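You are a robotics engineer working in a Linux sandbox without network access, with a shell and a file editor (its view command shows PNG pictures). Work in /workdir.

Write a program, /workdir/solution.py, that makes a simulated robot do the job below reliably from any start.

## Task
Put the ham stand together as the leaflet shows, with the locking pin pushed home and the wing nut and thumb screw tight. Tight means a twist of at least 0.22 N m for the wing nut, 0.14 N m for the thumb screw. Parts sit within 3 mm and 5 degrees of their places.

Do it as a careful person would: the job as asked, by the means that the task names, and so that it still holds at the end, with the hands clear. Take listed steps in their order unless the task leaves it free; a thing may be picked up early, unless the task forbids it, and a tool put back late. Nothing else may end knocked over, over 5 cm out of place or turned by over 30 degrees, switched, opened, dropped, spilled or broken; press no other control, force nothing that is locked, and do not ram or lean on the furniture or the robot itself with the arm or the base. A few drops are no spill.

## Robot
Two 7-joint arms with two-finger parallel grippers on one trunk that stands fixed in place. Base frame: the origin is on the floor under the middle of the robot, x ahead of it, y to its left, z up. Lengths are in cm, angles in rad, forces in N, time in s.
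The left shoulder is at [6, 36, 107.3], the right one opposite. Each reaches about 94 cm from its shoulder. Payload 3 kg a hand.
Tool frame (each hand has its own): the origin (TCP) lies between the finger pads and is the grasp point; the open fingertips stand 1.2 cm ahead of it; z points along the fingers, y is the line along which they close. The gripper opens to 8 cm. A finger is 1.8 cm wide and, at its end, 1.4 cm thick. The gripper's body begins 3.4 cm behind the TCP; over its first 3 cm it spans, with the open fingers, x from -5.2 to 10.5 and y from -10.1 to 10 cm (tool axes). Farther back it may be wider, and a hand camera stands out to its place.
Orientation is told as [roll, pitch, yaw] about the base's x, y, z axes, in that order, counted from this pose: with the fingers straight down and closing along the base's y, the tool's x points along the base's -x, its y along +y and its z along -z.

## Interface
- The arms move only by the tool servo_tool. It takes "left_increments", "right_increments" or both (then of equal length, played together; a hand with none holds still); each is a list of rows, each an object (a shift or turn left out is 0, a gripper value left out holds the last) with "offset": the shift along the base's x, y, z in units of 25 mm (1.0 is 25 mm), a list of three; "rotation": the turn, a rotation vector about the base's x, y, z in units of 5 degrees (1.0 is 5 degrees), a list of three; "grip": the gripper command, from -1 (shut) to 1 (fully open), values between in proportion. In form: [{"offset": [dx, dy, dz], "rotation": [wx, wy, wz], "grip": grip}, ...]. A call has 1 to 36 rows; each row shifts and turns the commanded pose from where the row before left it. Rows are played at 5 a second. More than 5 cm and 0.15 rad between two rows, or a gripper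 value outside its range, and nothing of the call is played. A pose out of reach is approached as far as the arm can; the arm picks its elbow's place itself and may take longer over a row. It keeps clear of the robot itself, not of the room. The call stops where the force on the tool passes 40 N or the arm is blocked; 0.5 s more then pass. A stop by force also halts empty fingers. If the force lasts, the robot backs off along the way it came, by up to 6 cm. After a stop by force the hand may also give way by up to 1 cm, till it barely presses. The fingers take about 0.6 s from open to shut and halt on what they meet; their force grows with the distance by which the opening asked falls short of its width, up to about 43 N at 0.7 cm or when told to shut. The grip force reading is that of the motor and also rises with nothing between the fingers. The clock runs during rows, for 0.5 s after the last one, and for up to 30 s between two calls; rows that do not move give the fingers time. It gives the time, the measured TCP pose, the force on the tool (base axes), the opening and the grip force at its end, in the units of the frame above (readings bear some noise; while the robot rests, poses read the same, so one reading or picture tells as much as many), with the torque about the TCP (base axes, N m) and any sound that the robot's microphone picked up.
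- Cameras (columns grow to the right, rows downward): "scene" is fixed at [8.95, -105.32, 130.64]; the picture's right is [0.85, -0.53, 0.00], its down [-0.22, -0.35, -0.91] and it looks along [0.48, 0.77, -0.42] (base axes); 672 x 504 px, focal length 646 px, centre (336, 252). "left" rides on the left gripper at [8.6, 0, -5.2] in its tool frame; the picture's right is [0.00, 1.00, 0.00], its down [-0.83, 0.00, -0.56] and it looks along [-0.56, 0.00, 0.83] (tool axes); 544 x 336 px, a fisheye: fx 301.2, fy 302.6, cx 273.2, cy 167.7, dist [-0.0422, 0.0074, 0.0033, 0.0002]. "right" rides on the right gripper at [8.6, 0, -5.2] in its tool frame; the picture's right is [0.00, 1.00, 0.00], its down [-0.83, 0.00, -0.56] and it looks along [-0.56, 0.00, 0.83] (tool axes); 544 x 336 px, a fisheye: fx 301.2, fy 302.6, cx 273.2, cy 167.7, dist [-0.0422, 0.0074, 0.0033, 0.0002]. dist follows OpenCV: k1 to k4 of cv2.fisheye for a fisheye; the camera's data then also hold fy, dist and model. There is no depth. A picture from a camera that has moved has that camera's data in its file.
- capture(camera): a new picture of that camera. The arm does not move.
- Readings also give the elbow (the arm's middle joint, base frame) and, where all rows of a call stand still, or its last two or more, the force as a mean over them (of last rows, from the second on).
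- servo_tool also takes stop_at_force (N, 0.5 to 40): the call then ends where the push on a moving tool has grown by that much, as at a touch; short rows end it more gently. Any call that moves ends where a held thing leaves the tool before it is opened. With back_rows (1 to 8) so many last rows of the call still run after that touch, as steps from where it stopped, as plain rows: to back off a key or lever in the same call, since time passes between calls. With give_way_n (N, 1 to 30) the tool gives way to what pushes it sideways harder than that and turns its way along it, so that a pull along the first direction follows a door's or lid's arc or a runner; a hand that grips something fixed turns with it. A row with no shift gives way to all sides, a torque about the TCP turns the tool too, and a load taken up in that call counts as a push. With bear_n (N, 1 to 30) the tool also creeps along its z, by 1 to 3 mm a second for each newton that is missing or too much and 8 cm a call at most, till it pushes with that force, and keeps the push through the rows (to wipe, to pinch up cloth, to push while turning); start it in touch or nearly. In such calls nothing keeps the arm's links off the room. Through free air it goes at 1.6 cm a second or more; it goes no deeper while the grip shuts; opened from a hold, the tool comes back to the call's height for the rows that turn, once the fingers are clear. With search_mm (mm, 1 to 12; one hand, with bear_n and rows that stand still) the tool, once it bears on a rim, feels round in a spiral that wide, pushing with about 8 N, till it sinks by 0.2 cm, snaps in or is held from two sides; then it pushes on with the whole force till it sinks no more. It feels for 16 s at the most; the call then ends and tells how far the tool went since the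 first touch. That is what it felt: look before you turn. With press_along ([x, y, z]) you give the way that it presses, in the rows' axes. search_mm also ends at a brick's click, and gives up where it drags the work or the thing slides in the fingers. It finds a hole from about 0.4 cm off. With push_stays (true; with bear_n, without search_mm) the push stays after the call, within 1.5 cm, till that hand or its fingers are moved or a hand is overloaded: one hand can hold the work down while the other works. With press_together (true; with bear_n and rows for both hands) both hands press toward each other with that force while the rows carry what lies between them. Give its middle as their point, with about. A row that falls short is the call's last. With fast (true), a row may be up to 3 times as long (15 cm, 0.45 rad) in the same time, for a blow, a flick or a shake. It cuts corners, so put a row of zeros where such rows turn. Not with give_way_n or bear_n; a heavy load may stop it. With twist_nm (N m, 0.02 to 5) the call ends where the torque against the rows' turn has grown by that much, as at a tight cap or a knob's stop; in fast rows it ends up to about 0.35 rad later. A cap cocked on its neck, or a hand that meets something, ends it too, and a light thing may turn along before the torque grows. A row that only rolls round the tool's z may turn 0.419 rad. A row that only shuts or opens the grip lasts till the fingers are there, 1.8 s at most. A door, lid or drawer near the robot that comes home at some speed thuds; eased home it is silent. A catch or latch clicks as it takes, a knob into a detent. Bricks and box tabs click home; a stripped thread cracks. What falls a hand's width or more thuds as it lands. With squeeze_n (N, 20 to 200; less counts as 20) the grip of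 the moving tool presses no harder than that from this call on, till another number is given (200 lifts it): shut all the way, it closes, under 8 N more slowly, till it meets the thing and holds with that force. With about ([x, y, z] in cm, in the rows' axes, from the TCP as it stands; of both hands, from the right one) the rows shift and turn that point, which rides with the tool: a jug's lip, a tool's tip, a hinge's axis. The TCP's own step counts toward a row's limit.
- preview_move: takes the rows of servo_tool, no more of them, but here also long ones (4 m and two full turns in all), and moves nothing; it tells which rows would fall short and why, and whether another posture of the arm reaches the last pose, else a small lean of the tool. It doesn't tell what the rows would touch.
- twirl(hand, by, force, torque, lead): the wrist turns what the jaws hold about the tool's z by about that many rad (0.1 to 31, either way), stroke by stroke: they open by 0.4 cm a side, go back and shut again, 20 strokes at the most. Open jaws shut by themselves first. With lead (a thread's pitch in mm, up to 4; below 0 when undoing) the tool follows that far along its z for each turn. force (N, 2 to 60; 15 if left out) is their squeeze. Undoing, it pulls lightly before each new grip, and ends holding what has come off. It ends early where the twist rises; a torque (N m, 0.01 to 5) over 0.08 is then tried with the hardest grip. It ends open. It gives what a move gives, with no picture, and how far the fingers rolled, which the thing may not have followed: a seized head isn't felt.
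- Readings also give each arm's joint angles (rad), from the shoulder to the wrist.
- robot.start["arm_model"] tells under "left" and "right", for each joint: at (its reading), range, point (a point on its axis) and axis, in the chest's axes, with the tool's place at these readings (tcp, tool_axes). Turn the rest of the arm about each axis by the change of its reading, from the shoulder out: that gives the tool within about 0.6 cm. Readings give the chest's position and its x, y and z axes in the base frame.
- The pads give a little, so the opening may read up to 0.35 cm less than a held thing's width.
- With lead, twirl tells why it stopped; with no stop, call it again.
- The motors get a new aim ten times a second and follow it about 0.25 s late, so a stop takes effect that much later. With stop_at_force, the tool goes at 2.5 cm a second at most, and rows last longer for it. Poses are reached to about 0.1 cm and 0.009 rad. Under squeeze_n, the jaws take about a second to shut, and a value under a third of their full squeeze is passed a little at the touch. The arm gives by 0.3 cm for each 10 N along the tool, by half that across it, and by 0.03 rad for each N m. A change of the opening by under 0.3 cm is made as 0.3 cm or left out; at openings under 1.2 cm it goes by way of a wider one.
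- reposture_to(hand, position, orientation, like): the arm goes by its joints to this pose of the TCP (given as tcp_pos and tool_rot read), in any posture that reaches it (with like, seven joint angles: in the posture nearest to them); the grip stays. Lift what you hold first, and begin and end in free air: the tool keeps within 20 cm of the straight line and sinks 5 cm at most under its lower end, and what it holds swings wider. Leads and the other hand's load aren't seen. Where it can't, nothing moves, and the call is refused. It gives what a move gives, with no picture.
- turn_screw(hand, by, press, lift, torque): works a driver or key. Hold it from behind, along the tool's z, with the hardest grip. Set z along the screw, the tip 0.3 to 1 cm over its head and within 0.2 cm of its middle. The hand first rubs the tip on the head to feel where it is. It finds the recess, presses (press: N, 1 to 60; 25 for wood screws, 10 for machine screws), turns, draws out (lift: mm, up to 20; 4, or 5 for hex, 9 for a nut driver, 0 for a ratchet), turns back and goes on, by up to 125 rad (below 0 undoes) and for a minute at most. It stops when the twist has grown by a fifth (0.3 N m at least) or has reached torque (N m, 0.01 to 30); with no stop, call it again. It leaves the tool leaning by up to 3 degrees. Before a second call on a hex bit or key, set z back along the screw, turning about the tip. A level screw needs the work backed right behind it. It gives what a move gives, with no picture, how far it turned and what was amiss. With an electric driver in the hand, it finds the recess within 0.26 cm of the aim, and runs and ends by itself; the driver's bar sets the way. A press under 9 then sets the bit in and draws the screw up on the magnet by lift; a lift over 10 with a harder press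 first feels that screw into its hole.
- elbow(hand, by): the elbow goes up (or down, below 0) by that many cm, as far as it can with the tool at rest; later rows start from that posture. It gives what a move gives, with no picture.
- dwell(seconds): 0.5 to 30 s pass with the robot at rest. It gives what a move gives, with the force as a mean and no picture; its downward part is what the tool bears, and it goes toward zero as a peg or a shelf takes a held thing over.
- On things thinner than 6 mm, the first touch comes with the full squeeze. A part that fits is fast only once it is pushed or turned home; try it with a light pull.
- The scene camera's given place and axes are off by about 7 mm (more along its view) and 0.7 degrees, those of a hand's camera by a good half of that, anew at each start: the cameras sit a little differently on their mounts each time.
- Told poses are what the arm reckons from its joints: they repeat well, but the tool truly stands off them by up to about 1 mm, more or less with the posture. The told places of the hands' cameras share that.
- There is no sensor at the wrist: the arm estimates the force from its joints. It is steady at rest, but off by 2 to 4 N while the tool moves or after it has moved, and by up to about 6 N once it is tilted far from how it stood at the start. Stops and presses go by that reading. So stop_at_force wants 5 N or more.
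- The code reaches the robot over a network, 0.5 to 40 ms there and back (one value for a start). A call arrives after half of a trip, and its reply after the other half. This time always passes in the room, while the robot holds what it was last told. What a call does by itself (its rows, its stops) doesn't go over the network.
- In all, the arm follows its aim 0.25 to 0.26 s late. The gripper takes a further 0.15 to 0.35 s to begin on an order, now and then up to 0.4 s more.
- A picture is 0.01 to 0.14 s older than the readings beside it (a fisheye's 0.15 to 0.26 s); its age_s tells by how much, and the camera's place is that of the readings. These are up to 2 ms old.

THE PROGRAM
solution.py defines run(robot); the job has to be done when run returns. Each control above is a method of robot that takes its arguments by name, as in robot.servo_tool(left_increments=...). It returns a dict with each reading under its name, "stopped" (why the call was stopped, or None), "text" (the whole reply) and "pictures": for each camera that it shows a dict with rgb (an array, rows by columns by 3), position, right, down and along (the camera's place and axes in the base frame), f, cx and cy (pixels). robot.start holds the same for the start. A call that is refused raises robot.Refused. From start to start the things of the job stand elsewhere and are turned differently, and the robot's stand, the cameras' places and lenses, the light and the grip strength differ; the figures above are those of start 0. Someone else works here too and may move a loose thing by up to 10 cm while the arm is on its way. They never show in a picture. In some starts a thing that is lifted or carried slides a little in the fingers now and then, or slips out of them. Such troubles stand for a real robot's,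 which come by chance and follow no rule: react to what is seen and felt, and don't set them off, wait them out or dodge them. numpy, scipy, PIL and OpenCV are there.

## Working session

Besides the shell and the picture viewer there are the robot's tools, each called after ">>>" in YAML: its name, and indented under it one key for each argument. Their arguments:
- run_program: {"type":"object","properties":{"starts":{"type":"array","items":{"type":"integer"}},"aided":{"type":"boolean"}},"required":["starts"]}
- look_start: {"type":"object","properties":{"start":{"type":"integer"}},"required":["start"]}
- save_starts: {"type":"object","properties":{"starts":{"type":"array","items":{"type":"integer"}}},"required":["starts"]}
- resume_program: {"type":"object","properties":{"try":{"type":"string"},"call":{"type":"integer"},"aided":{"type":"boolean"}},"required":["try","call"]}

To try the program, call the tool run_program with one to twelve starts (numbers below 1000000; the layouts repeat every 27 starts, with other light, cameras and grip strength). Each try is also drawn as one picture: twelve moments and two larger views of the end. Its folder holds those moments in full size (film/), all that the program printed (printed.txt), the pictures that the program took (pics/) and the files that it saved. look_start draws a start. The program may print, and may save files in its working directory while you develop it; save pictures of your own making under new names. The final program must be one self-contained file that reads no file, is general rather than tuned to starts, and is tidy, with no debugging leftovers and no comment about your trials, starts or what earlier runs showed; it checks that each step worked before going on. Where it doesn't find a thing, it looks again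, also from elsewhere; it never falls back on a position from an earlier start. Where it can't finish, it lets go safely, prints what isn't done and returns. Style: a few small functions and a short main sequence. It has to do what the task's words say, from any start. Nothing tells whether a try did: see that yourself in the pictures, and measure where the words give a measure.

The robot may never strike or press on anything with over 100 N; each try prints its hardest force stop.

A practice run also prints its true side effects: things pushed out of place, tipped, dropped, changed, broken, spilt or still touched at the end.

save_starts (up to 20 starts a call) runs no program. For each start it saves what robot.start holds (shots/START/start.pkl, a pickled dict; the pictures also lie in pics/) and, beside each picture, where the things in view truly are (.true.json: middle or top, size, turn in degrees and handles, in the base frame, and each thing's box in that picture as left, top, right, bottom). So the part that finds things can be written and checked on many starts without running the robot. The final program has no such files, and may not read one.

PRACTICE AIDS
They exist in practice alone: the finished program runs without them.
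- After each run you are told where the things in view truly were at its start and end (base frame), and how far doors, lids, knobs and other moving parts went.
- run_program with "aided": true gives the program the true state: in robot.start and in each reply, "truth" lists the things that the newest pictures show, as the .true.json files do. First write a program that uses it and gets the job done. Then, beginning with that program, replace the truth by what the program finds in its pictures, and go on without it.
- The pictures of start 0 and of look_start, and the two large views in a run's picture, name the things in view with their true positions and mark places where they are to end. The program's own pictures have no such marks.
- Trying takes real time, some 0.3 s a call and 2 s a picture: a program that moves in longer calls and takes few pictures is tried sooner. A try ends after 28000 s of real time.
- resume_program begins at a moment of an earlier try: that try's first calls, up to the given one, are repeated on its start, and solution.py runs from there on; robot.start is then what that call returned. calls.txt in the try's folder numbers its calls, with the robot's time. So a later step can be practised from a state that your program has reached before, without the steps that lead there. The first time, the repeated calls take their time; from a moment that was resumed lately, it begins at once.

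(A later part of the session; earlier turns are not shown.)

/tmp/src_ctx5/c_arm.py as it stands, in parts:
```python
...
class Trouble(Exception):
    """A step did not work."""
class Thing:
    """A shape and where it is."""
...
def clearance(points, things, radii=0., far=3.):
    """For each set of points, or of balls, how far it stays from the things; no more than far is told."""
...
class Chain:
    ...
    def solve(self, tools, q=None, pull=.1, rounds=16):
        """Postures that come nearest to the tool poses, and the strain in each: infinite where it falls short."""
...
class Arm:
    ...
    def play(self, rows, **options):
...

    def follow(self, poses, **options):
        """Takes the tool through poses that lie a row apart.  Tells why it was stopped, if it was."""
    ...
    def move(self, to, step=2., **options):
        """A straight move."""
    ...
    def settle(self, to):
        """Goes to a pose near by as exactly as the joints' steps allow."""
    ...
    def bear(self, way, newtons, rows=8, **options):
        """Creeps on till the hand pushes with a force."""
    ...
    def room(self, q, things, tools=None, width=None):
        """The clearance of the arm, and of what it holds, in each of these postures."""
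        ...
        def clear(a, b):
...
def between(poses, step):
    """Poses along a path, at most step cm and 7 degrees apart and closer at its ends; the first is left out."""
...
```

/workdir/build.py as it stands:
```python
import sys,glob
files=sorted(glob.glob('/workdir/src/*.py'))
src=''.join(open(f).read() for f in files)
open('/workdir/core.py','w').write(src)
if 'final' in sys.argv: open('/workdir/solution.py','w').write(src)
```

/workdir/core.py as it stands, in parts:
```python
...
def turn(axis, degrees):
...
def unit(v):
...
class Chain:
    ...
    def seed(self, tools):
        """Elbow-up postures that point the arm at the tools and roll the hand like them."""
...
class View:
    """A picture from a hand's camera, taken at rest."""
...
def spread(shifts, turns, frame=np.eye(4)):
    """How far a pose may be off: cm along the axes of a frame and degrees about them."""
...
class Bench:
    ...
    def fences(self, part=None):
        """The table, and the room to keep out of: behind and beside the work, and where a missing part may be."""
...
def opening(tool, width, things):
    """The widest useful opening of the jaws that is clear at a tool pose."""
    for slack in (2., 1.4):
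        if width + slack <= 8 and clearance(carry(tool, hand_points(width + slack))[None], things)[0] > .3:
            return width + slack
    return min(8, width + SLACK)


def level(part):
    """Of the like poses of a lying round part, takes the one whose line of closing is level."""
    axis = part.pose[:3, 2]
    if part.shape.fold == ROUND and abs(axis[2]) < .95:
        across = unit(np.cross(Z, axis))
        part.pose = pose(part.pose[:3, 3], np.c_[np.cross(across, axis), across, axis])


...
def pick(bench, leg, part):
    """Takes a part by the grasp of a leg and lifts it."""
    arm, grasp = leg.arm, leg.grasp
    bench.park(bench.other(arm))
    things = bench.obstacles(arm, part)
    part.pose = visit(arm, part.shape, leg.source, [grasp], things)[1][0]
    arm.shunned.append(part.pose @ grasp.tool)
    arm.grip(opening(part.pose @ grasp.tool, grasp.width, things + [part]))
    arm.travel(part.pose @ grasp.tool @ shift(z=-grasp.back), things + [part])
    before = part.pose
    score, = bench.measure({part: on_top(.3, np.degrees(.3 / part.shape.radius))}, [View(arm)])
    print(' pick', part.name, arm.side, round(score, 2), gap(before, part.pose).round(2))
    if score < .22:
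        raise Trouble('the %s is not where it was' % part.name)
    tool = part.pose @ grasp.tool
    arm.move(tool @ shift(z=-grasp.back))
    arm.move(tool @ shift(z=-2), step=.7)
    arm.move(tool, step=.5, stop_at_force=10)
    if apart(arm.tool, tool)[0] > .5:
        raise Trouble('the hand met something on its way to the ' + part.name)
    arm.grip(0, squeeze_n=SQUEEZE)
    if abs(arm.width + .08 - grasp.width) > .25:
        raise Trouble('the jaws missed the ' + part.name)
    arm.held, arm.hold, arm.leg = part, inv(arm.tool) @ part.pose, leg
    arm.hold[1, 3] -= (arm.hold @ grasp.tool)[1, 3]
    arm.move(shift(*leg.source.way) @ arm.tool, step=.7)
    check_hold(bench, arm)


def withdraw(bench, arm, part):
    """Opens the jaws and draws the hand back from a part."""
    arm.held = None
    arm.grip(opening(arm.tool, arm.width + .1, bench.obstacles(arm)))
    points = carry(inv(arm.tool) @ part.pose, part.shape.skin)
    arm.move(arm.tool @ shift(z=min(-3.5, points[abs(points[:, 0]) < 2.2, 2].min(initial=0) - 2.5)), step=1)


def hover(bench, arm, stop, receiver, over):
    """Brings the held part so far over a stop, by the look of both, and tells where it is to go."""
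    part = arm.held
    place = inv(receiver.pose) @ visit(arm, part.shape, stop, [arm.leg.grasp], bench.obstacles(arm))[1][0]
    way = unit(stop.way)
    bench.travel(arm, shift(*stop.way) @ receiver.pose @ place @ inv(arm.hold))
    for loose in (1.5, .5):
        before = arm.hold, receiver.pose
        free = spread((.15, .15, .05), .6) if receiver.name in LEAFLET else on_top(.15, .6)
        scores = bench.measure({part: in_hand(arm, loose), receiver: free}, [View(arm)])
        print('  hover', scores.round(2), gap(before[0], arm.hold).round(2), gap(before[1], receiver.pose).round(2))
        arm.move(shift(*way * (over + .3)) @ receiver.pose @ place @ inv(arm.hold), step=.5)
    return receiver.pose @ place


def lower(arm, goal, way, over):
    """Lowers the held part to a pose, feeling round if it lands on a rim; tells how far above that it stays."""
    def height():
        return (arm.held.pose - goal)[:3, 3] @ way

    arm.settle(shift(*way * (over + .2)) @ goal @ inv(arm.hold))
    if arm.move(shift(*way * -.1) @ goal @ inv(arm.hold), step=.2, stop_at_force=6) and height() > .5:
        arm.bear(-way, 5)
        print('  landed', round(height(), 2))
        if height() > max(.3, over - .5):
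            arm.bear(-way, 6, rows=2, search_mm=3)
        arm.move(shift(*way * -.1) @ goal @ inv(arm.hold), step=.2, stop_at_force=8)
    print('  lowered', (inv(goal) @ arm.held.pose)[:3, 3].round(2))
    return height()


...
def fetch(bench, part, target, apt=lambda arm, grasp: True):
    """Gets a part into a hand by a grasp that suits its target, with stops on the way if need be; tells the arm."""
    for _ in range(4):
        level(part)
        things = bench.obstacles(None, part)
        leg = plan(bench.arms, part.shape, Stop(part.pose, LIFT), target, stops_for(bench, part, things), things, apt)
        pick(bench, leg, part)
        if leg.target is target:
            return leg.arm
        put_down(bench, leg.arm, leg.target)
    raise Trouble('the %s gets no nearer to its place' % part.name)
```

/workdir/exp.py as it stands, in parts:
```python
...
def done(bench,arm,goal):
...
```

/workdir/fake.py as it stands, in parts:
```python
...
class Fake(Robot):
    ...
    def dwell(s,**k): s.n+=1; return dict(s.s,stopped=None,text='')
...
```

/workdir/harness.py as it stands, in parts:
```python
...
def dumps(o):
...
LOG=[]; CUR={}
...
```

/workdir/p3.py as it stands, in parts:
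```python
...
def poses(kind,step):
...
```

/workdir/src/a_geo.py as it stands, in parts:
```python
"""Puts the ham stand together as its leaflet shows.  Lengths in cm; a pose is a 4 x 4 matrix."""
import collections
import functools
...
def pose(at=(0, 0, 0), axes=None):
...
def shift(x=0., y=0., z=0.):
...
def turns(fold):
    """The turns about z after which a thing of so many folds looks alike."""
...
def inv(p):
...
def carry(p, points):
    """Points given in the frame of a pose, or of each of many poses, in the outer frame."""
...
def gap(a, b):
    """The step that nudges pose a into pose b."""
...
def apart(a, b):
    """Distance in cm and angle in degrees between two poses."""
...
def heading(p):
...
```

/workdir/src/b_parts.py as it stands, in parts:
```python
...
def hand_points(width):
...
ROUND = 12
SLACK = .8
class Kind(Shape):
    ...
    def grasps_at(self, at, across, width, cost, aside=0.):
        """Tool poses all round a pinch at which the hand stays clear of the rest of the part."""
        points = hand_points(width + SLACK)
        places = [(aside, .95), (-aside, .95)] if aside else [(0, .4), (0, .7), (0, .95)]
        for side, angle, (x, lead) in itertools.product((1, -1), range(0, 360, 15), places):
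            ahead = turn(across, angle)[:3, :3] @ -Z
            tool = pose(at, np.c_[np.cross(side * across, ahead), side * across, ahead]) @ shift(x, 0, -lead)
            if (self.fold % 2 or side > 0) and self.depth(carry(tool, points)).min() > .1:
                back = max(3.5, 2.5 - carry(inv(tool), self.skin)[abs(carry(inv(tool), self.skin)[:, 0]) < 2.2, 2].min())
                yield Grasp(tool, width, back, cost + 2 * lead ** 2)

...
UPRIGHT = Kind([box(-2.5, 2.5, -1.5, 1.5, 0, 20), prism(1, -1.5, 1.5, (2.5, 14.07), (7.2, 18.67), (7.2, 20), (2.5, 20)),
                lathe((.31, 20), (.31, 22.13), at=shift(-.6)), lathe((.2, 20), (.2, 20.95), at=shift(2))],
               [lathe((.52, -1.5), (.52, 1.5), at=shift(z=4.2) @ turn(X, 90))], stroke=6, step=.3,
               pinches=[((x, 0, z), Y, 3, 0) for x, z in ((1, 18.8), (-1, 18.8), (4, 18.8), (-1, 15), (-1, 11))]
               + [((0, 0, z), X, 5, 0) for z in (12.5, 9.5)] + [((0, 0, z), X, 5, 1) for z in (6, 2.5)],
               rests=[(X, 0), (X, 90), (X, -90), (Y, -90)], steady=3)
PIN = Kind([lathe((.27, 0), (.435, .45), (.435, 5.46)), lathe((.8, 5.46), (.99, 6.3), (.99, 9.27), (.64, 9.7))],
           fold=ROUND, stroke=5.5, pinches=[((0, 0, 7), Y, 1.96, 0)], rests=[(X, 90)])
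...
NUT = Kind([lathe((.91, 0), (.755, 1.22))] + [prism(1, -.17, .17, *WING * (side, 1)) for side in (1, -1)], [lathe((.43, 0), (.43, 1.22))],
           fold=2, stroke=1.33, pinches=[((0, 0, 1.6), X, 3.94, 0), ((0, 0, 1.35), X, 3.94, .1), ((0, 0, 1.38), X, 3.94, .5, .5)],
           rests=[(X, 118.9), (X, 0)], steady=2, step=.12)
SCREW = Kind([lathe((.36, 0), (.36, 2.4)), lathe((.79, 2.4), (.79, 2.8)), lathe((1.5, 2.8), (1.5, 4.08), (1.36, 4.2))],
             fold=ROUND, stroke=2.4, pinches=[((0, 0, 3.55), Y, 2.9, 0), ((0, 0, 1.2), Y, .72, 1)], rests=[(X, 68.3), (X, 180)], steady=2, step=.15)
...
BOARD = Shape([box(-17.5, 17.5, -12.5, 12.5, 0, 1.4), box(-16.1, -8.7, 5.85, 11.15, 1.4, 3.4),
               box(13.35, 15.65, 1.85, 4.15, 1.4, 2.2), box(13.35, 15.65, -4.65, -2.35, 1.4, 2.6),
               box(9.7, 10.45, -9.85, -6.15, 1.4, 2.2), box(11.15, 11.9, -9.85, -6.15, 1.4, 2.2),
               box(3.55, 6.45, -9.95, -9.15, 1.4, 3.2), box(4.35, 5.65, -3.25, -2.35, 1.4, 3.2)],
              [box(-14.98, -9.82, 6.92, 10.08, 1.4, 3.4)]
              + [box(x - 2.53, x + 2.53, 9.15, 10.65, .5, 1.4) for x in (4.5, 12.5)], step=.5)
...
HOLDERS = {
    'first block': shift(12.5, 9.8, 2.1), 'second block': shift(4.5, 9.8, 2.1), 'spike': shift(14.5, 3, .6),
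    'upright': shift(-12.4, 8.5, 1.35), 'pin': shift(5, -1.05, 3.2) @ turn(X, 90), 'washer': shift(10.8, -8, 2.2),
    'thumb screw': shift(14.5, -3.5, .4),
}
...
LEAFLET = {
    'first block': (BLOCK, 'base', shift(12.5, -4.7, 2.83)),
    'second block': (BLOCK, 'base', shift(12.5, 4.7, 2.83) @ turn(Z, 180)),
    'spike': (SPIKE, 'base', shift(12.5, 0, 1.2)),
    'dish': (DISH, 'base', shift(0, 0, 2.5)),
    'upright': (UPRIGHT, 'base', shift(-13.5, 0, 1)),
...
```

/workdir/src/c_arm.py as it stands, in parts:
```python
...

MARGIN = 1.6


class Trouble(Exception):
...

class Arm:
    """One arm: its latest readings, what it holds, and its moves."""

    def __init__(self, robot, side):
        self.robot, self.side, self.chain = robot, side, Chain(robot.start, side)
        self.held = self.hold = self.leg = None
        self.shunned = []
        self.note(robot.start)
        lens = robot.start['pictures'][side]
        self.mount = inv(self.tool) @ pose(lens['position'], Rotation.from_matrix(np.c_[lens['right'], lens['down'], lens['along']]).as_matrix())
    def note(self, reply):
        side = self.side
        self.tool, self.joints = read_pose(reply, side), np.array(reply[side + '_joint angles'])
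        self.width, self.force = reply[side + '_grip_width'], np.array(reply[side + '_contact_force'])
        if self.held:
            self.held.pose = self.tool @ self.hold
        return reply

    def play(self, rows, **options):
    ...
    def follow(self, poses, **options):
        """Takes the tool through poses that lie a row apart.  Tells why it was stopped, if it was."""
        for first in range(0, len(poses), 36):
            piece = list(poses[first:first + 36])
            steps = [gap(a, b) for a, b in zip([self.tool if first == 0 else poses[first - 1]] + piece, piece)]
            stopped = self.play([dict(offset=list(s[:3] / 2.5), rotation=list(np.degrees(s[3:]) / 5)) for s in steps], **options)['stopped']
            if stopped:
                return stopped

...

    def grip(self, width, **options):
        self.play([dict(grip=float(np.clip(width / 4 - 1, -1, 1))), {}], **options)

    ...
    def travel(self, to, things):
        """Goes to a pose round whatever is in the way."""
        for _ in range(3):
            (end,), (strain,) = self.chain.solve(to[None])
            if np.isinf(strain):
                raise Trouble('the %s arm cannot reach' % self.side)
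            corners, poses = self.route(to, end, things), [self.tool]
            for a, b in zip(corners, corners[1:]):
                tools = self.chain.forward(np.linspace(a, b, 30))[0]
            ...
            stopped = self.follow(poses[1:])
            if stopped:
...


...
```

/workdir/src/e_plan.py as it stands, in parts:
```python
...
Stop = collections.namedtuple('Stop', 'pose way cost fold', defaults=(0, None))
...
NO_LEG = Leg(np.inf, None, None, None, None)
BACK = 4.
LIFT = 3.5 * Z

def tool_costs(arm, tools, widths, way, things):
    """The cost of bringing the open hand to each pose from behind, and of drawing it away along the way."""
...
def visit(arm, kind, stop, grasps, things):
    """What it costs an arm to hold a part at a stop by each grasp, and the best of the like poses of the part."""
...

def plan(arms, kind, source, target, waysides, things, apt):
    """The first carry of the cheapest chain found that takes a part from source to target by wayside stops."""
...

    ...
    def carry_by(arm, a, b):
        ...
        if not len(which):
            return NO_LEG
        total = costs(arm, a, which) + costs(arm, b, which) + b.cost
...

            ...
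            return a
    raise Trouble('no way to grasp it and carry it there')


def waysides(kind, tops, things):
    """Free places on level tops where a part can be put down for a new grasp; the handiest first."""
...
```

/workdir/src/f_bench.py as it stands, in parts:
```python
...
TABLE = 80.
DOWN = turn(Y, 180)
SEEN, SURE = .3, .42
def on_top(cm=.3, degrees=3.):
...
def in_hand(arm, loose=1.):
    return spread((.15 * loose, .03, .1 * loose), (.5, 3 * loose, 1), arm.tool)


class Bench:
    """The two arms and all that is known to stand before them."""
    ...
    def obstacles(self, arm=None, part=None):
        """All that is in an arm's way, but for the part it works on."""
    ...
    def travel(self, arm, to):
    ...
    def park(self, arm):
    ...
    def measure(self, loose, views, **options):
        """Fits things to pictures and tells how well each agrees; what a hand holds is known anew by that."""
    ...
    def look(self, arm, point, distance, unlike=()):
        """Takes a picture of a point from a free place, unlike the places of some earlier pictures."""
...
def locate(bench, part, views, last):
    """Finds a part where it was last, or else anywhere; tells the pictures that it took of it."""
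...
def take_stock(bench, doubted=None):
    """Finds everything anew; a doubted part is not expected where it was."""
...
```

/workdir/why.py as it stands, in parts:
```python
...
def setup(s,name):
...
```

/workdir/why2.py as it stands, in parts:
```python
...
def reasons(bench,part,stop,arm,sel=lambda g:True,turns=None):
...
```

```bash
cd /workdir; python - <<'E'
def sub(f,a,b,c=1):
    s=open(f).read(); assert a in s,(f,a); open(f,'w').write(s.replace(a,b,c))
f='src/b_parts.py'
sub(f,"""pinches=[((0, 0, 1.6), X, 3.94, 0), ((0, 0, 1.35), X, 3.94, .1), ((0, 0, 1.38), X, 3.94, .5, .5)],
           rests=[(X, 118.9), (X, 0)], steady=2, step=.12)""","""rests=[(X, 118.9), (X, 0), (X, 97)], steady=3, step=.12,
           pinches=[((0, 0, 1.6), X, 3.94, 0), ((0, 0, 1.35), X, 3.94, .1), ((0, 0, 1.38), X, 3.94, .5, .5),
                    ((0, 0, 1.4), (1, .2, 0), 3.92, 2), ((0, 0, 1.4), (1, -.2, 0), 3.92, 2),
                    ((0, -.47, .84), (0, .483, .875), 1.9, 2), ((0, 0, .8), Z, 1.62, 2)])""")
sub(f,"""        points = hand_points(width + SLACK)
        places""","""        points, across = hand_points(width + SLACK), unit(np.array(across))
        places""")
sub(f,"ahead = turn(across, angle)[:3, :3] @ -Z","ahead = turn(across, angle)[:3, :3] @ unit(np.cross(across, np.cross(across, Y if across[2] > .8 else Z)))")
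E
python build.py; export OMP_NUM_THREADS=1; python -c "
from core import *
print([(n,len(k[0].grasps)) for n,k in LEAFLET.items()])"; (python t8.py wing $(seq 0 2 26) > /tmp/o1 2>&1 &  python t8.py wing $(seq 1 2 26) >/tmp/o2 2>&1; wait); sort -n /tmp/o1 /tmp/o2
```

```text
[('first block', 493), ('second block', 493), ('spike', 72), ('dish', 151), ('upright', 504), ('pin', 64), ('collar', 254), ('washer', 72), ('wing nut', 404), ('thumb screw', 111)]
  self.play([dict(grip=float(np.clip(width / 4 - 1, -1, 1))), {}], **options)
  self.play([dict(grip=float(np.clip(width / 4 - 1, -1, 1))), {}], **options)
  stopped = self.play([dict(offset=list(s[:3] / 2.5), rotation=list(np.degrees(s[3:]) / 5)) for s in steps], **options)['stopped']
  stopped = self.play([dict(offset=list(s[:3] / 2.5), rotation=list(np.degrees(s[3:]) / 5)) for s in steps], **options)['stopped']
/workdir/core.py:451: UserWarning: Gimbal lock detected. Setting third angle to zero since it is not possible to uniquely determine all angles.
/workdir/core.py:451: UserWarning: Gimbal lock detected. Setting third angle to zero since it is not possible to uniquely determine all angles.
/workdir/core.py:471: UserWarning: Gimbal lock detected. Setting third angle to zero since it is not possible to uniquely determine all angles.
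/workdir/core.py:471: UserWarning: Gimbal lock detected. Setting third angle to zero since it is not possible to uniquely determine all angles.
0 16s  win:l28(8)
1 43s  win:l1(14)l44(7)
2 54s  win:r10(15)l22(11)rFAIL(the right arm cannot r@pick/pick)
3 76s  win:FAIL(no way to grasp it and@plan)
4 21s  win:l28(11)
5 16s  win:l28(7)
6 36s  win:l13(6)l22(6)
7 31s  win:l13(7)r22(5)
8 14s  win:l28(7)
9 11s  win:r0(1)
10 12s  win:l15(1)
11 17s  win:l28(8)
12 33s  win:l2(7)l22(6)
13 17s  win:l43(7)
14 47s  win:r3(10)r22(5)
15 14s  win:r28(7)
16 14s  win:r28(7)
17 13s  win:l43(7)
18 51s  win:r25(15)r7(6)
19 31s  win:l13(7)l22(6)
20 15s  win:l28(7)
21 14s  win:l6(10)
22 104s  win:l13(7)l22(9)rFAIL(the right arm cannot r@pick/pick)
23 10s  win:l15(1)
24 14s  win:r0(1)
25 152s  win:l13(6)l22(10)rFAIL(the right arm cannot r@pick/pick)
26 13s  win:r28(7)
```

```bash
cd /workdir; export OMP_NUM_THREADS=1; python - <<'E'
from why2 import *
for s in (3,2,18):
  bench,part,a,b=setup(s,'wing')
  for arm in bench.arms:
    print(s,arm.side); reasons(bench,part,a,arm,lambda g:g.width<3)
E
```

```text
3 left
    ('z', 0.5, 0.0, -0.9) [0.  0.9 0.8] ['boa-0.1', 'f00.1']
    ('z', 0.7, 0.1, -0.7) [-0.2  0.9  0.8] ['boa0.1', 'f0-0.1']
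    ('z', 0.2, -0.1, -1.0) [-0.2 -0.9  0.8] ['boa-0.2']
    ('z', -0.0, -0.1, -1.0) [-0.5 -0.8  0.8] ['boa-0.3']
    ('z', -0.3, -0.2, -0.9) [-0.7 -0.7  0.8] ['boa-0.4']
    ('z', -0.2, 0.3, -0.9) [-0.5 -1.2  1.2] ['boa-0.6']
    ('z', 0.1, 0.4, -0.9) [-0.2 -1.3  1.3] ['boa-0.6']
    ('z', 0.3, 0.5, -0.8) [-0.  -1.3  1.3] ['boa-0.6', 'f0-0.1']
    ('z', 0.5, 0.5, -0.7) [ 0.2 -1.3  1.3] ['boa-0.5', 'f0-0.2']
    ('z', -0.5, -0.2, -0.8) [-0.3 -0.2  0.8] ['boa-0.7', 'f0-0.6']
3 right
    ('z', 0.5, 0.0, -0.9) [0.  0.9 0.8] ['boa-0.1', 'f00.1']
    ('z', 0.7, 0.1, -0.7) [-0.2  0.9  0.8] ['boa0.1', 'f0-0.1']
    ('z', 0.2, -0.1, -1.0) [-0.2 -0.9  0.8] ['boa-0.2']
    ('z', -0.0, -0.1, -1.0) [-0.5 -0.8  0.8] ['boa-0.3']
    ('z', -0.3, -0.2, -0.9) [-0.7 -0.7  0.8] ['boa-0.4']
    ('z', -0.2, 0.3, -0.9) [-0.5 -1.2  1.2] ['boa-0.6']
    ('z', -0.5, -0.2, -0.8) [-0.3 -0.2  0.8] ['boa-0.7', 'f0-0.6']
    ('z', -0.6, 0.0, -0.8) [-0.6 -0.8  1. ] ['bas-0.4', 'boa-0.7', 'f0-0.3']
    ('z', 0.1, 0.4, -0.9) [-0.2 -1.3  1.3] ['IK', 'boa-0.6']
    ('z', 0.3, 0.5, -0.8) [-0.  -1.3  1.3] ['IK', 'boa-0.6', 'f0-0.1']
2 left
    ('z', 0.4, -0.0, -0.9) [0.  0.7 0.8] []
    ('z', 0.2, -0.0, -1.0) [-0.2  0.7  0.8] []
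    ('z', -0.6, -0.0, -0.8) [-0.3  0.2  0.8] ['boa-0.2', 'f0-0.2']
    ('z', 0.1, -0.5, -0.9) [ 0.2 -1.3  1.3] ['boa-0.4', 'f0-0.2']
    ('z', 0.4, 0.5, -0.8) [0.  0.4 0.4] ['boa-0.2', 'f0-1.2']
    ('z', 0.1, 0.5, -0.9) [-0.2  0.3  0.4] ['boa-0.4', 'f0-1.0']
    ('z', -0.1, 0.4, -0.9) [-0.5  0.3  0.4] ['boa-0.7', 'f0-0.9']
    ('z', -0.6, -0.3, -0.8) [ 0.6 -0.8  1. ] ['boa-0.7', 'f0-0.9']
    ('z', -0.8, -0.0, -0.6) [-0.4  0.1  0.8] ['thu*-0.7', 'boa-0.6', 'f0-0.3']
    ('z', 0.4, -0.5, -0.8) [-0.  -1.3  1.3] ['IK', 'boa-0.4', 'f0-0.6']
2 right
    ('z', 0.4, -0.0, -0.9) [0.  0.7 0.8] []
    ('z', 0.2, -0.0, -1.0) [-0.2  0.7  0.8] []
    ('z', -0.6, -0.0, -0.8) [-0.3  0.2  0.8] ['boa-0.2', 'f0-0.2']
    ('z', 0.1, -0.5, -0.9) [ 0.2 -1.3  1.3] ['boa-0.4', 'f0-0.2']
    ('z', 0.4, -0.5, -0.8) [-0.  -1.3  1.3] ['boa-0.4', 'f0-0.6']
    ('z', 0.1, 0.5, -0.9) [-0.2  0.3  0.4] ['boa-0.4', 'f0-1.0']
    ('z', -0.1, 0.4, -0.9) [-0.5  0.3  0.4] ['boa-0.7', 'f0-0.9']
    ('z', -0.8, -0.0, -0.6) [-0.4  0.1  0.8] ['IK', 'thu0.1', 'boa-0.6', 'f0-0.3']
    ('z', 0.4, 0.5, -0.8) [0.  0.4 0.4] ['IK', 'boa-0.2', 'f0-1.2']
    ('z', 0.6, -0.5, -0.6) [-0.2 -1.3  1.3] ['boa-0.1', 'f0-2.4']
18 left
    ('z', 0.4, -0.0, -0.9) [0.  0.9 0.8] []
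    ('z', 0.2, 0.0, -1.0) [-0.2  0.9  0.8] []
    ('z', 0.1, -0.4, -0.9) [ 0.2 -1.3  1.3] ['boa-0.3', 'f0-0.1']
    ('z', -0.6, 0.1, -0.8) [-0.3  0.2  0.8] ['boa-0.2', 'f0-0.2']
    ('z', -0.8, 0.1, -0.6) [-0.4  0.1  0.8] ['boa-0.7', 'f0-0.3']
    ('z', -0.6, -0.2, -0.8) [ 0.6 -0.8  1. ] ['boa-0.7', 'f0-0.5']
    ('z', -0.1, 0.5, -0.9) [-0.5  0.3  0.4] ['boa-0.6', 'f0-0.9']
    ('z', 0.3, -0.5, -0.8) [-0.  -1.3  1.3] ['IK', 'boa-0.2', 'f0-0.3']
    ('z', 0.2, 0.5, -0.9) [-0.2  0.3  0.4] ['boa-0.6', 'f0-1.1']
    ('z', 0.4, 0.5, -0.8) [0.  0.4 0.4] ['boa-0.3', 'f0-1.5']
18 right
    ('z', 0.4, -0.0, -0.9) [0.  0.9 0.8] []
    ('z', 0.2, 0.0, -1.0) [-0.2  0.9  0.8] []
    ('z', 0.1, -0.4, -0.9) [ 0.2 -1.3  1.3] ['boa-0.3', 'f0-0.1']
    ('z', -0.6, 0.1, -0.8) [-0.3  0.2  0.8] ['boa-0.2', 'f0-0.2']
    ('z', 0.3, -0.5, -0.8) [-0.  -1.3  1.3] ['boa-0.2', 'f0-0.3']
    ('z', -0.8, 0.1, -0.6) [-0.4  0.1  0.8] ['boa-0.7', 'f0-0.3']
    ('z', -0.1, 0.5, -0.9) [-0.5  0.3  0.4] ['boa-0.6', 'f0-0.9']
    ('z', 0.2, 0.5, -0.9) [-0.2  0.3  0.4] ['boa-0.6', 'f0-1.1']
    ('z', -0.4, 0.4, -0.9) [-0.5 -0.   0.6] ['boa-0.7', 'f0-1.3']
    ('z', -0.6, -0.2, -0.8) [ 0.6 -0.8  1. ] ['IK', 'boa-0.7', 'f0-0.5']
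```

```bash
cd /workdir; python - <<'E'
def sub(f,a,b,c=1):
    s=open(f).read(); assert a in s,(f,a); open(f,'w').write(s.replace(a,b,c))
f='src/b_parts.py'
sub(f,"((0, 0, .8), Z, 1.62, 2)])","((0, 0, .8), Z, 1.62, 2), ((.35, 0, 1), Z, 1.85, 4)])")
sub(f,"if (self.fold % 2 or side > 0) and","if (self.fold % 2 or across[2] or side > 0) and")
f='src/c_arm.py'
sub(f,"""        self.width, self.force = reply[side + '_grip_width'], np.array(reply[side + '_contact_force'])
        if self.held:
            self.held.pose = self.tool @ self.hold
        return reply
""","""        self.width = reply[side + '_grip_width']
        if self.held:
            self.held.pose = self.tool @ self.hold
            if self.width < self.leg.grasp.width - .55:
                name, self.held = self.held.name, None
                raise Trouble('the %s has slipped out' % name)
        return reply
""")
sub(f,'''    def grip(self, width, **options):''','''    def twist(self, count):
        """The torque about the upright, as a mean of some readings at rest."""
        return np.mean([self.robot.dwell(seconds=.5)[self.side + '_wrist_torque'][2] for _ in range(count)])

    def roll(self, degrees, pace, before=(), after=(), **options):
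        """Rolls the tool about its own z, by so many degrees a row."""
        count = int(abs(degrees) / pace) + 1
        return self.play([*before, *[dict(rotation=list(self.tool[:3, 2] * degrees / count / 5))] * count, *after], **options)['stopped']

    def grip(self, width, **options):''')
sub(f,"self.play([dict(grip=float(np.clip(width / 4 - 1, -1, 1))), {}], **options)","self.play([jaws(width), {}], **options)")
sub(f,"""            steps = [gap(a, b) for a, b in zip([self.tool if first == 0 else poses[first - 1]] + piece, piece)]
            stopped = self.play([dict(offset=list(s[:3] / 2.5), rotation=list(np.degrees(s[3:]) / 5)) for s in steps], **options)['stopped']
""","""            rows = [row_for(a, b) for a, b in zip([self.tool if first == 0 else poses[first - 1]] + piece, piece)]
            stopped = self.play(rows, **options)['stopped']
""")
sub(f,'''class Arm:
''','''def row_for(a, b):
    step = gap(a, b)
    return dict(offset=list(step[:3] / 2.5), rotation=list(np.degrees(step[3:]) / 5))


def jaws(width):
    return dict(grip=float(np.clip(width / 4 - 1, -1, 1)))


class Arm:
''')
sub(f,"""            (end,), (strain,) = self.chain.solve(to[None])
""","""            (end,), (strain,) = self.chain.solve(to[None], self.chain.solve((to @ shift(z=BACK))[None])[0], pull=0)
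""")
sub(f,"MARGIN = 1.6\n","MARGIN = 1.6\nBACK = 4.\n")
sub('src/e_plan.py',"BACK = 4.\n","")
sub('src/e_plan.py','''class''' if False else "raise Trouble('no way to grasp it and carry it there')","return NO_LEG")
f='src/f_bench.py'
sub(f,"return spread((.15 * loose, .03, .1 * loose), (.5, 3 * loose, 1), arm.tool)","small = loose * (arm.held.shape.radius < 3)\n    return spread((.15 * loose, .03, .1 * loose), (.5 + 3 * small, 3 * (loose + small), 1 + small), arm.tool)")
E
cat > src/g_steps.py <<'E'


# ---------------------------------------------------------------- carrying

SQUEEZE = 40
FAINT = .22


def opening(tool, width, things):
    """The widest useful opening of the jaws that is clear at a tool pose."""
    for slack in (2., 1.4):
        if width + slack <= 8 and clearance(carry(tool, hand_points(width + slack))[None], things)[0] > .3:
            return width + slack
    return min(8, width + SLACK)


def level(part):
    """Of the like poses of a lying round part, takes the one whose line of closing is level."""
    axis = part.pose[:3, 2]
    if part.shape.fold == ROUND and abs(axis[2]) < .95:
        across = unit(np.cross(Z, axis))
        part.pose = pose(part.pose[:3, 3], np.c_[np.cross(across, axis), across, axis])


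def pick(bench, leg, part):
    """Takes a part by the grasp of a leg and lifts it."""
    arm, grasp = leg.arm, leg.grasp
    bench.park(bench.other(arm))
    things = bench.obstacles(arm, part)
    part.pose = visit(arm, part.shape, leg.source, [grasp], things)[1][0]
    arm.shunned.append(part.pose @ grasp.tool)
    arm.grip(opening(part.pose @ grasp.tool, grasp.width, things + [part]))
    arm.travel(part.pose @ grasp.tool @ shift(z=-grasp.back), things + [part])
    if bench.measure({part: on_top(.3, np.degrees(.3 / part.shape.radius))}, [View(arm)])[0] < FAINT:
        arm.shunned.pop()
        raise Trouble('the %s is not where it was' % part.name)
    tool = part.pose @ grasp.tool
    arm.move(tool @ shift(z=-grasp.back))
    arm.move(tool @ shift(z=-2), step=.7)
    arm.move(tool, step=.5, stop_at_force=10)
    if apart(arm.tool, tool)[0] > .5:
        raise Trouble('the hand met something on its way to the ' + part.name)
    arm.settle(tool)
    arm.grip(0, squeeze_n=SQUEEZE)
    if abs(arm.width + .08 - grasp.width) > .4:
        raise Trouble('the jaws missed the ' + part.name)
    arm.held, arm.hold, arm.leg = part, inv(arm.tool) @ part.pose, leg._replace(source=Stop(part.pose, LIFT))
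    arm.hold[1, 3] -= (arm.hold @ grasp.tool)[1, 3]
    arm.move(shift(*leg.source.way) @ arm.tool, step=.7)
    bench.measure({part: in_hand(arm)}, [View(arm)])


def withdraw(bench, arm, part):
    """Opens the jaws and draws the hand back from a part."""
    arm.held = None
    arm.grip(opening(arm.tool, arm.width + .1, bench.obstacles(arm)))
    points = carry(inv(arm.tool) @ part.pose, part.shape.skin)
    arm.move(arm.tool @ shift(z=min(-3.5, points[abs(points[:, 0]) < 2.2, 2].min(initial=0) - 2.5)), step=1)


def hover(bench, arm, stop, receiver, over):
    """Brings the held part so far over a stop, by the look of both, and tells where it is to go."""
    part = arm.held
    place = inv(receiver.pose) @ visit(arm, part.shape, stop, [arm.leg.grasp], bench.obstacles(arm))[1][0]
    bench.travel(arm, shift(*stop.way) @ receiver.pose @ place @ inv(arm.hold))
    free = spread((.15, .15, .05), .6) if receiver.name in LEAFLET else on_top(.15, .6)
    for loose in (1.5, .5):
        views = [View(arm)]
        held, taker = bench.measure({part: in_hand(arm, loose), receiver: free}, views)
        if held < FAINT:
            bench.measure({part: in_hand(arm, 4)}, views)
        if taker < FAINT:
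            raise Trouble('the %s is not where it was' % receiver.name)
        arm.move(shift(*unit(stop.way) * (over + .3)) @ receiver.pose @ place @ inv(arm.hold), step=.5)
    return receiver.pose @ place


def lower(arm, goal, over):
    """Lowers the held part to a pose, feeling round if it lands on a rim; tells how far above that it stays."""
    def height():
        return (arm.held.pose - goal)[2, 3]

    arm.settle(shift(z=over + .2) @ goal @ inv(arm.hold))
    if arm.move(shift(z=-.1) @ goal @ inv(arm.hold), step=.2, stop_at_force=6):
        arm.bear(-Z, 5)
        if height() > max(.4, over - .5):
            arm.bear(-Z, 6, rows=2, search_mm=3)
        if height() > .3:
            arm.move(shift(z=-.1 - height()) @ arm.tool, step=.2, stop_at_force=8)
    return height()


def put_down(bench, arm, stop):
    """Leaves the held part at a stop on the board, the base or the table, and sees how it has come to rest."""
    part = arm.held
    top = min((bench.things[name] for name in ('board', 'base')), key=lambda top: clearance(stop.pose[None, None, :3, 3], [top], far=50.))
    over = part.shape.stroke if part.name in HOLDERS and apart(stop.pose, top.pose @ HOLDERS[part.name])[0] < .5 else .3
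    lower(arm, hover(bench, arm, stop, top, over), over)
    withdraw(bench, arm, part)
    if bench.measure({part: spread((.3, .3, .1), np.degrees(.2 / part.shape.radius))}, [View(arm)])[0] < SURE:
        locate(bench, part, [], [part.pose])


def stops_for(bench, part):
    """Where a part can wait."""
    board, base = bench.things['board'], bench.things['base']
    tops = [(board, [(x, y, 1.4) for x in (-14, -7, 0, 7, 14) for y in (-11, -4, 3)]),
            (base, [(x, y, 2.8) for x in (-18, -8, 0, 8) for y in (-5.6, 5.6)] + [(0, 0, 2.55), (8, 0, 2.8)])]
    holder = [Stop(board.pose @ HOLDERS[part.name], LIFT, 3)] if part.shape in (SCREW, PIN, UPRIGHT) else []
    return holder + waysides(part.shape, tops, bench.obstacles(None, part))


def make_room(bench, part):
    """Moves the loose part that lies nearest to a part out of the way."""
    points = carry(part.pose, part.shape.skin)[None]
    loose = [bench.things[name] for name in LEAFLET if name not in bench.done + [part.name]]
    for other in sorted(loose, key=lambda other: clearance(points, [other], far=10.))[:2]:
        level(other)
        for stop in stops_for(bench, other):
            if clearance(points, [Thing('', other.shape, stop.pose)], far=12.) > max(6, clearance(points, [other], far=6.) + 4):
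                leg = plan(bench.arms, other.shape, Stop(other.pose, LIFT), stop, [], bench.obstacles(None, other))
                if leg.arm:
                    pick(bench, leg, other)
                    return put_down(bench, leg.arm, stop)
    raise Trouble('there is no way to grasp the %s and carry it to its place' % part.name)


def fetch(bench, part, target, apt):
    """Gets a part into a hand by a grasp that suits its target, with stops on the way if need be; tells the arm."""
    for _ in range(5):
        level(part)
        leg = plan(bench.arms, part.shape, Stop(part.pose, LIFT), target, stops_for(bench, part), bench.obstacles(None, part), apt)
        if not leg.arm:
            make_room(bench, part)
            continue
        pick(bench, leg, part)
        if leg.target is target:
            return leg.arm
        put_down(bench, leg.arm, leg.target)
    raise Trouble('the %s gets no nearer to its place' % part.name)
E
cat > src/h_job.py <<'E'


# ---------------------------------------------------------------- the steps

def place_of(bench, part):
    _, receiver, place = LEAFLET[part.name]
    return bench.things[receiver].pose @ place


def offset(bench, part):
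    """How far a part is out of its place along its way in and across it, and by how many degrees it is turned."""
    off, kind = inv(place_of(bench, part)) @ part.pose, part.shape
    if kind.fold == ROUND or kind is NUT:
        off = off @ turn(Z, -heading(off))
    return off[2, 3], np.hypot(*off[:2, 3]), min(apart(off, like)[1] for like in turns(kind.fold))


def seated(bench, part, out=0.):
    """Whether a part is in its place, or no farther than so much from it on its way in."""
    height, aside, angle = offset(bench, part)
    return -.3 < height < .25 + out and aside < .25 + out / 10 and angle < 4 + np.degrees(.1 / part.shape.radius) + 4 * out


def inspect(bench, arm, part, out=0.):
    """Checks by eye that a part is seated; in doubt, from more sides."""
    views, receiver = [View(arm)], bench.things[LEAFLET[part.name][1]]
    for _ in range(3):
        loose = {part: spread(.15, np.degrees(.1 / part.shape.radius)), receiver: on_top(.05, .2)}
        if bench.measure(loose, views)[0] > SEEN - .04 and seated(bench, part, out):
            return
        views.append(bench.look(arm, part.middle, 14 + part.shape.radius, views))
    raise Trouble('the %s is not in its place' % part.name)


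def offer(bench, part, apt=lambda arm, grasp: True):
    """Brings a part before its place; tells the arm and the place."""
    kind, receiver, _ = LEAFLET[part.name]
    goal = place_of(bench, part)
    target = Stop(goal, goal[:3, 2] * (kind.stroke + 1.2), 0, 2 * ROUND if kind is NUT else None)
    arm = fetch(bench, part, target, apt)
    return arm, hover(bench, arm, target, bench.things[receiver], kind.stroke)


def stand_in(bench, part):
    """Stands a part in or on the part that takes it."""
    if not seated(bench, part):
        arm, goal = offer(bench, part)
        if lower(arm, goal, part.shape.stroke) > .45:
            raise Trouble('the %s does not go in' % part.name)
        part.pose = goal
        withdraw(bench, arm, part)
        inspect(bench, arm, part)


def turn_base(bench):
    """Slides the base round by its socket, so that the pin can go in from the near side."""
    base, arm = bench.things['base'], bench.arms[1]
    centre = shift(*carry(bench.first[0], (BOARD.high[0] + base.shape.radius + .6, 14.7 - base.shape.radius, 0)))
    path = [base.pose] + [centre @ turn(Z, yaw) for yaw in np.linspace(heading(base.pose) % 360, 270, 25)]
    holds = [shift(-13.5, 0, 6.2) @ turn(Z, yaw) @ DOWN for yaw in (0, 180)]
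    hold = min(holds, key=lambda hold: arm.chain.solve(path @ hold)[1].max())
    bench.park(bench.other(arm))
    arm.grip(8)
    bench.travel(arm, shift(z=4) @ base.pose @ hold)
    if bench.measure({base: on_top()}, [View(arm)])[0] < FAINT:
        raise Trouble('the base is not where it was')
    arm.move(shift(z=3) @ base.pose @ hold)
    arm.move(base.pose @ hold, step=.5, stop_at_force=10)
    arm.grip(0, squeeze_n=100)
    stopped = arm.width < 5.5 or arm.follow(between([arm.tool, *(path @ hold)[1:]], .8))
    base.pose = arm.tool @ inv(hold)
    arm.grip(8)
    arm.move(shift(z=5) @ arm.tool)
    if stopped:
        raise Trouble('the base does not slide round')


def hold_base(bench, arm, things):
    """Presses the base down with shut fingertips, as near to the socket as there is room."""
    spots = itertools.product((-7.5, -4, 0, 4, 7.5), (-5.8, 5.8), range(0, 360, 30), (0, 15))
    tools = np.array([shift(x, y, 3.5) @ turn(Z, yaw) @ turn(X, lean) @ DOWN @ shift(z=-1.25) for x, y, yaw, lean in spots])
    costs = tools[:, 0, 3] / 8
    tools = bench.things['base'].pose @ tools
    costs += tool_costs(arm, tools, 0 * costs, LIFT, things)
    if np.isinf(costs.min()):
        raise Trouble('the %s hand finds no room to hold the base' % arm.side)
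    arm.grip(0, squeeze_n=20)
    arm.travel(shift(z=2) @ tools[costs.argmin()], things)
    arm.move(shift(z=-.4) @ tools[costs.argmin()], step=.5)
    arm.bear(-Z, 28, rows=14, push_stays=True)


def lock(bench, pin):
    """Pushes the pin home with the left hand while the right one holds the base."""
    if seated(bench, pin):
        return
    arm, goal = offer(bench, pin, lambda arm, grasp: arm is bench.arms[0])
    helper, way, body = bench.other(arm), goal[:3, 2], arm.body()
    swept = [Thing(body.name, body.shape, shift(*at) @ body.pose) for k in (0, 6.5) for at in (-k * way, -k * way - 3 * Y)]
    hold_base(bench, helper, bench.obstacles(helper) + swept)
    arm.settle(goal @ shift(z=PIN.stroke + .2) @ inv(arm.hold))
    for force in (15, 22, 28):
        arm.move(goal @ shift(z=-.2) @ inv(arm.hold), step=.3, stop_at_force=force)
        arm.bear(-way, force, **dict(rows=2, search_mm=3) if offset(bench, pin)[0] > 1 else {})
        bench.measure({pin: in_hand(arm), bench.things['base']: on_top(.1, .5)}, [View(arm)])
        if offset(bench, pin)[0] < .15:
            break
    if not seated(bench, pin):
        arm.move(goal @ shift(z=PIN.stroke + 1) @ inv(arm.hold), step=.4)
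        raise Trouble('the pin does not go home')
    withdraw(bench, arm, pin)
    helper.move(shift(z=4) @ helper.tool, step=.7)
    inspect(bench, arm, pin)


def turning_room(bench, part, reach):
    """The arm that can best turn a part from above, the tool's pose where a stroke begins, and the stroke in degrees."""
    seat, options = place_of(bench, part) @ shift(z=reach), []
    tools = np.array([seat @ turn(Z, -yaw) @ DOWN for yaw in range(0, 360, 10)])
    for arm in bench.arms:
        widths = np.full(len(tools), part.shape.grasps[0].width + .7)
        costs = tool_costs(arm, tools, widths, Z * part.shape.stroke, bench.obstacles(None, part))
        for first, count in itertools.product(range(len(tools)), (6, 8, 10, 14, 20)):
            options.append((np.roll(costs, -first)[:count + 1].max() + 25 / count, arm, inv(place_of(bench, part)) @ tools[first], 10 * count))
    cost, *best = min(options, key=lambda option: option[0])
    if np.isinf(cost):
        raise Trouble('no hand has room to turn the ' + part.name)
    return best


def stroke(arm, arc, pace, idle, tight):
    """Grips and turns through an arc, in small steps once the twist rises; tells whether it got tight."""
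    start, twist, before = arm.tool, 0, [jaws(0)]
    for _ in range(30):
        left = arc - (heading(inv(start) @ arm.tool) + 30) % 360 + 30
        if left < 5 or twist > tight:
            break
        if arm.roll(min(left, 5 if twist > .25 else arc), pace, before, squeeze_n=30, twist_nm=.45) or twist > .25:
            twist = arm.twist(3) - np.median(idle)
        before = []
    return twist > tight


def tighten(bench, part, reach, tight):
    """Turns a part down its thread stroke by stroke till the twist has risen by so many N m."""
    arm, first, arc = turning_room(bench, part, reach)
    width, receiver, idle = part.shape.grasps[0].width + 1.5, bench.things[LEAFLET[part.name][1]], []

    def tool(above=0.):
        return place_of(bench, part) @ shift(z=max(0, offset(bench, part)[0]) + above) @ first

    bench.park(bench.other(arm))
    arm.grip(width)
    bench.travel(arm, tool(3))
    if bench.measure({part: spread(.1, 2), receiver: spread((.15, .15, .05), .6)}, [View(arm)]).min() < FAINT:
        raise Trouble('the %s is not where it was' % part.name)
    arm.move(tool(), step=.7)
    for count in range(round(360 * (offset(bench, part)[0] / PITCH + 3) / arc * 1.3)):
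        idle.append(arm.twist(1 if count else 4))
        if stroke(arm, arc, 20 if offset(bench, part)[0] > .35 else 8, idle, tight):
            break
        turned = (heading(inv(tool()) @ arm.tool) + 30) % 360 - 30
        part.pose = part.pose @ shift(z=-min(PITCH * turned / 360, offset(bench, part)[0]))
        arm.roll(-turned, 22, [jaws(width)], [row_for(arm.tool @ turn(Z, -turned), tool())])
        if count % 4 == 3:
            bench.measure({part: spread((.03, .03, .15), (.5, .5, 60))}, [View(arm)])
    else:
        raise Trouble('the %s does not get tight' % part.name)
    arm.grip(width)
    arm.move(shift(z=3) @ arm.tool, step=.7)
    return arm


def screw_on(bench, part):
    """Sets a part on its thread and turns it tight."""
    kind = part.shape
    if not seated(bench, part, kind.stroke - .2):
        arm, goal = offer(bench, part)
        arm.settle(goal @ shift(z=kind.stroke + .2) @ inv(arm.hold))
        arm.bear(-Z, 5, rows=10)
        withdraw(bench, arm, part)
        inspect(bench, arm, part, kind.stroke - .2)
    inspect(bench, tighten(bench, part, *THREADS[kind]), part)


PITCH = .125
THREADS = {NUT: (1.7, .6), SCREW: (3.95, .5)}
STEPS = {PIN: lock, NUT: screw_on, SCREW: screw_on}


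# ---------------------------------------------------------------- the job

def let_go(bench):
    """After trouble: puts back what a hand holds, opens the jaws and draws the hands back."""
    for arm in bench.arms:
        with contextlib.suppress(Trouble, arm.robot.Refused):
            if arm.held:
                arm.move(shift(z=max(0, offset(bench, arm.held)[1] < 1) * (arm.held.shape.stroke + 1)) @ arm.tool, step=.5)
                put_down(bench, arm, arm.leg.source)
        with contextlib.suppress(Trouble, arm.robot.Refused):
            if arm.held:
                bench.travel(arm, shift(*LIFT) @ arm.leg.source.pose @ inv(arm.hold))
        with contextlib.suppress(Trouble, arm.robot.Refused):
            if arm.held:
                arm.move(shift(z=TABLE - carry(arm.held.pose, arm.held.shape.corners)[:, 2].min()) @ arm.tool, step=.3, stop_at_force=6)
        arm.held = None
        if arm.tool[2, 3] < TABLE + 34:
            arm.grip(arm.width + 1.2)
            arm.move(arm.tool @ shift(z=-3.5), step=.7, stop_at_force=15)


def install(bench, name):
    """Puts a part in its place; after trouble it looks at everything again and tries anew."""
    for attempt in range(5):
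        try:
            if attempt or not bench.things:
                take_stock(bench, name if attempt else None)
            if not bench.done and bench.things['base'].pose[1, 0] > -.7:
                turn_base(bench)
                take_stock(bench)
            STEPS.get(LEAFLET[name][0], stand_in)(bench, bench.things[name])
            bench.done.append(name)
            return True
        except (Trouble, bench.arms[0].robot.Refused) as trouble:
            print('Trouble with the %s: %s' % (name, trouble))
            let_go(bench)
    return False


def run(robot):
    bench = Bench(robot)
    for name in LEAFLET:
        for arm in bench.arms:
            arm.shunned.clear()
        if not install(bench, name):
            break
    for arm in bench.arms:
        with contextlib.suppress(Trouble, KeyError):
            bench.park(arm)
    left = [name for name in LEAFLET if name not in bench.done]
    print('Not done: ' + ', '.join(left) if left else 'The ham stand is together.')
E
sed -i 's/^import collections$/import collections\nimport contextlib/' src/a_geo.py
sed -i 's/def plan(arms, kind, source, target, waysides, things, apt):/def plan(arms, kind, source, target, waysides, things, apt=lambda arm, grasp: True):/' src/e_plan.py
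python build.py; python -c "import core"
```

```text
(no output)
```

```bash
cd /workdir; python - <<'E'
def sub(f,a,b,c=1):
    s=open(f).read(); assert a in s,(f,a); open(f,'w').write(s.replace(a,b,c))
sub('src/h_job.py',"""                arm.move(shift(z=max(0, offset(bench, arm.held)[1] < 1) * (arm.held.shape.stroke + 1)) @ arm.tool, step=.5)
""","""                height, aside, _ = offset(bench, arm.held)
                if aside < 1 and height < arm.held.shape.stroke + 1:
                    arm.move(shift(*place_of(bench, arm.held)[:3, 2] * (arm.held.shape.stroke + 1 - height)) @ arm.tool, step=.4)
""")
sub('src/h_job.py',"""        arm.move(goal @ shift(z=PIN.stroke + 1) @ inv(arm.hold), step=.4)
""","")
E
cat > t15.py <<'E'
"offline: the whole job on the kinematic stand-in.  t15.py all|fir,sec LAYOUTS"
from fake import *
import contextlib,warnings; warnings.simplefilter('ignore')
core.rough_fit=lambda*a:0
def wrap(name,pre=None,post=None):
    f=getattr(core,name)
    def g(*a,**k):
        if pre: pre(*a,**k)
        r=f(*a,**k)
        if post: post(r,*a,**k)
        return r
    setattr(core,name,g)
def say(t): CUR['txt']+=t
def prepick(bench,leg,part): leg.arm.robot.want=leg.grasp.width; say(leg.arm.side[0]+('[%s]'%part.name[:3] if part.name!=CUR['name'] else ''))
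wrap('pick',prepick,lambda r,bench,leg,part:say('%.0f(%.0f)'%(np.degrees(np.arccos(-leg.arm.tool[2,2].clip(-1,1))),leg.cost)))
wrap('turn_base',lambda bench:(say('TURN '),setattr(bench.arms[0].robot,'want',6.25)))
wrap('hold_base',None,lambda r,bench,arm,t:say('H%.0f,%.0f'%tuple(carry(inv(bench.things['base'].pose),arm.tool[:3,3])[:2])))
wrap('turning_room',None,lambda r,*a:say(' T%s%d'%(r[0].side[0],r[2])))
def stock(bench,doubted=None):
    if not bench.things: seed(bench,CUR['s'])
core.take_stock=stock
def bear(arm,way,n,**k):
    if arm.held and arm.held.shape in(NUT,SCREW): arm.move(shift(z=-.7)@arm.tool)
Arm.bear=bear
def twist(arm,n): return 1. if n==3 else 0
Arm.twist=twist
_roll=Arm.roll
def roll(arm,deg,*a,**k):
    _roll(arm,deg,*a,**k); b=CUR['bench']; p=b.things[CUR['name']]; CUR['strokes']+=deg>0
    if CUR['strokes']>2: p.pose=place_of(b,p); return 'torque'
Arm.roll=roll
def let_go(bench):
    say('FAIL(%s@%s)'%(str(sys.exc_info()[1])[:40],'/'.join(f.name for f in traceback.extract_tb(sys.exc_info()[2])[1:] if f.name not in 'g')))
    open('/tmp/fail_%d_%s.pkl'%(CUR['s'],CUR['name'][:3]),'wb').write(dumps((bench,bench.arms[0].robot.s))); _let_go(bench)
_let_go=core.let_go; core.let_go=let_go
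for s in map(int,sys.argv[2:]):
    robot=Fake(s); bench=Bench(robot); t0=time.time(); CUR.update(txt='',s=s,bench=bench); stock(bench); bench.fences()
    with contextlib.redirect_stdout(io.StringIO()):
      for n in LEAFLET:
        CUR.update(name=n,strokes=0)
        for a in bench.arms: a.shunned=[]
        if n[:3] in sys.argv[1] or sys.argv[1]=='all': say(' '+n[:3]+':'); ok=install(bench,n)
        elif not bench.done and bench.things['base'].pose[1,0]>0: robot.want=6.25; turn_base(bench)
        bench.things[n].pose=place_of(bench,bench.things[n]); bench.done+=[n]*(n not in bench.done)
      for a in bench.arms: bench.park(a)
    print(s,'%.0fs %dr'%(time.time()-t0,robot.rows),CUR['txt'],flush=True); LOG.clear()
E
python build.py; export OMP_NUM_THREADS=1; (timeout 570 python t15.py all 0 1 > /tmp/o1 2>&1 & timeout 570 python t15.py all 2 10 >/tmp/o2 2>&1; wait); cat /tmp/o1 /tmp/o2
```

```text
0 80s 1605r  fir:l15(5) sec:l30(10)r0(4)r60(7) spi:r0(2) dis:l0(1) upr:l0(1) pin:l30(11)H4,6 col:l0(1) was:r0(4) win:l28(8) Tr80 thu:l0(1) Tr200
1 108s 1479r  fir:r0(3) sec:r0(3) spi:r0(3) dis:r0(2) upr:r45(2) pin:l30(9)H4,6 col:r0(1) was:r0(4) win:l1(14)l1(7)r7(6) Tr80 thu:r0(1) Tr200
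2 105s 1724r  fir:TURN l15(5) sec:r45(5) spi:r0(1) dis:l0(1) upr:l15(1) pin:l30(10)H4,6 col:l0(1) was:r0(4) win:r25(19)l7(6) Tr80 thu:l15(1) Tr200
10 78s 1707r  fir:l45(8) sec:l30(12)r0(8)r60(7) spi:r15(4) dis:l15(5) upr:l15(1) pin:l30(9)H4,6 col:l15(1) was:r0(4) win:l15(1) Tr80 thu:r19(7)r34(3) Tr200
```

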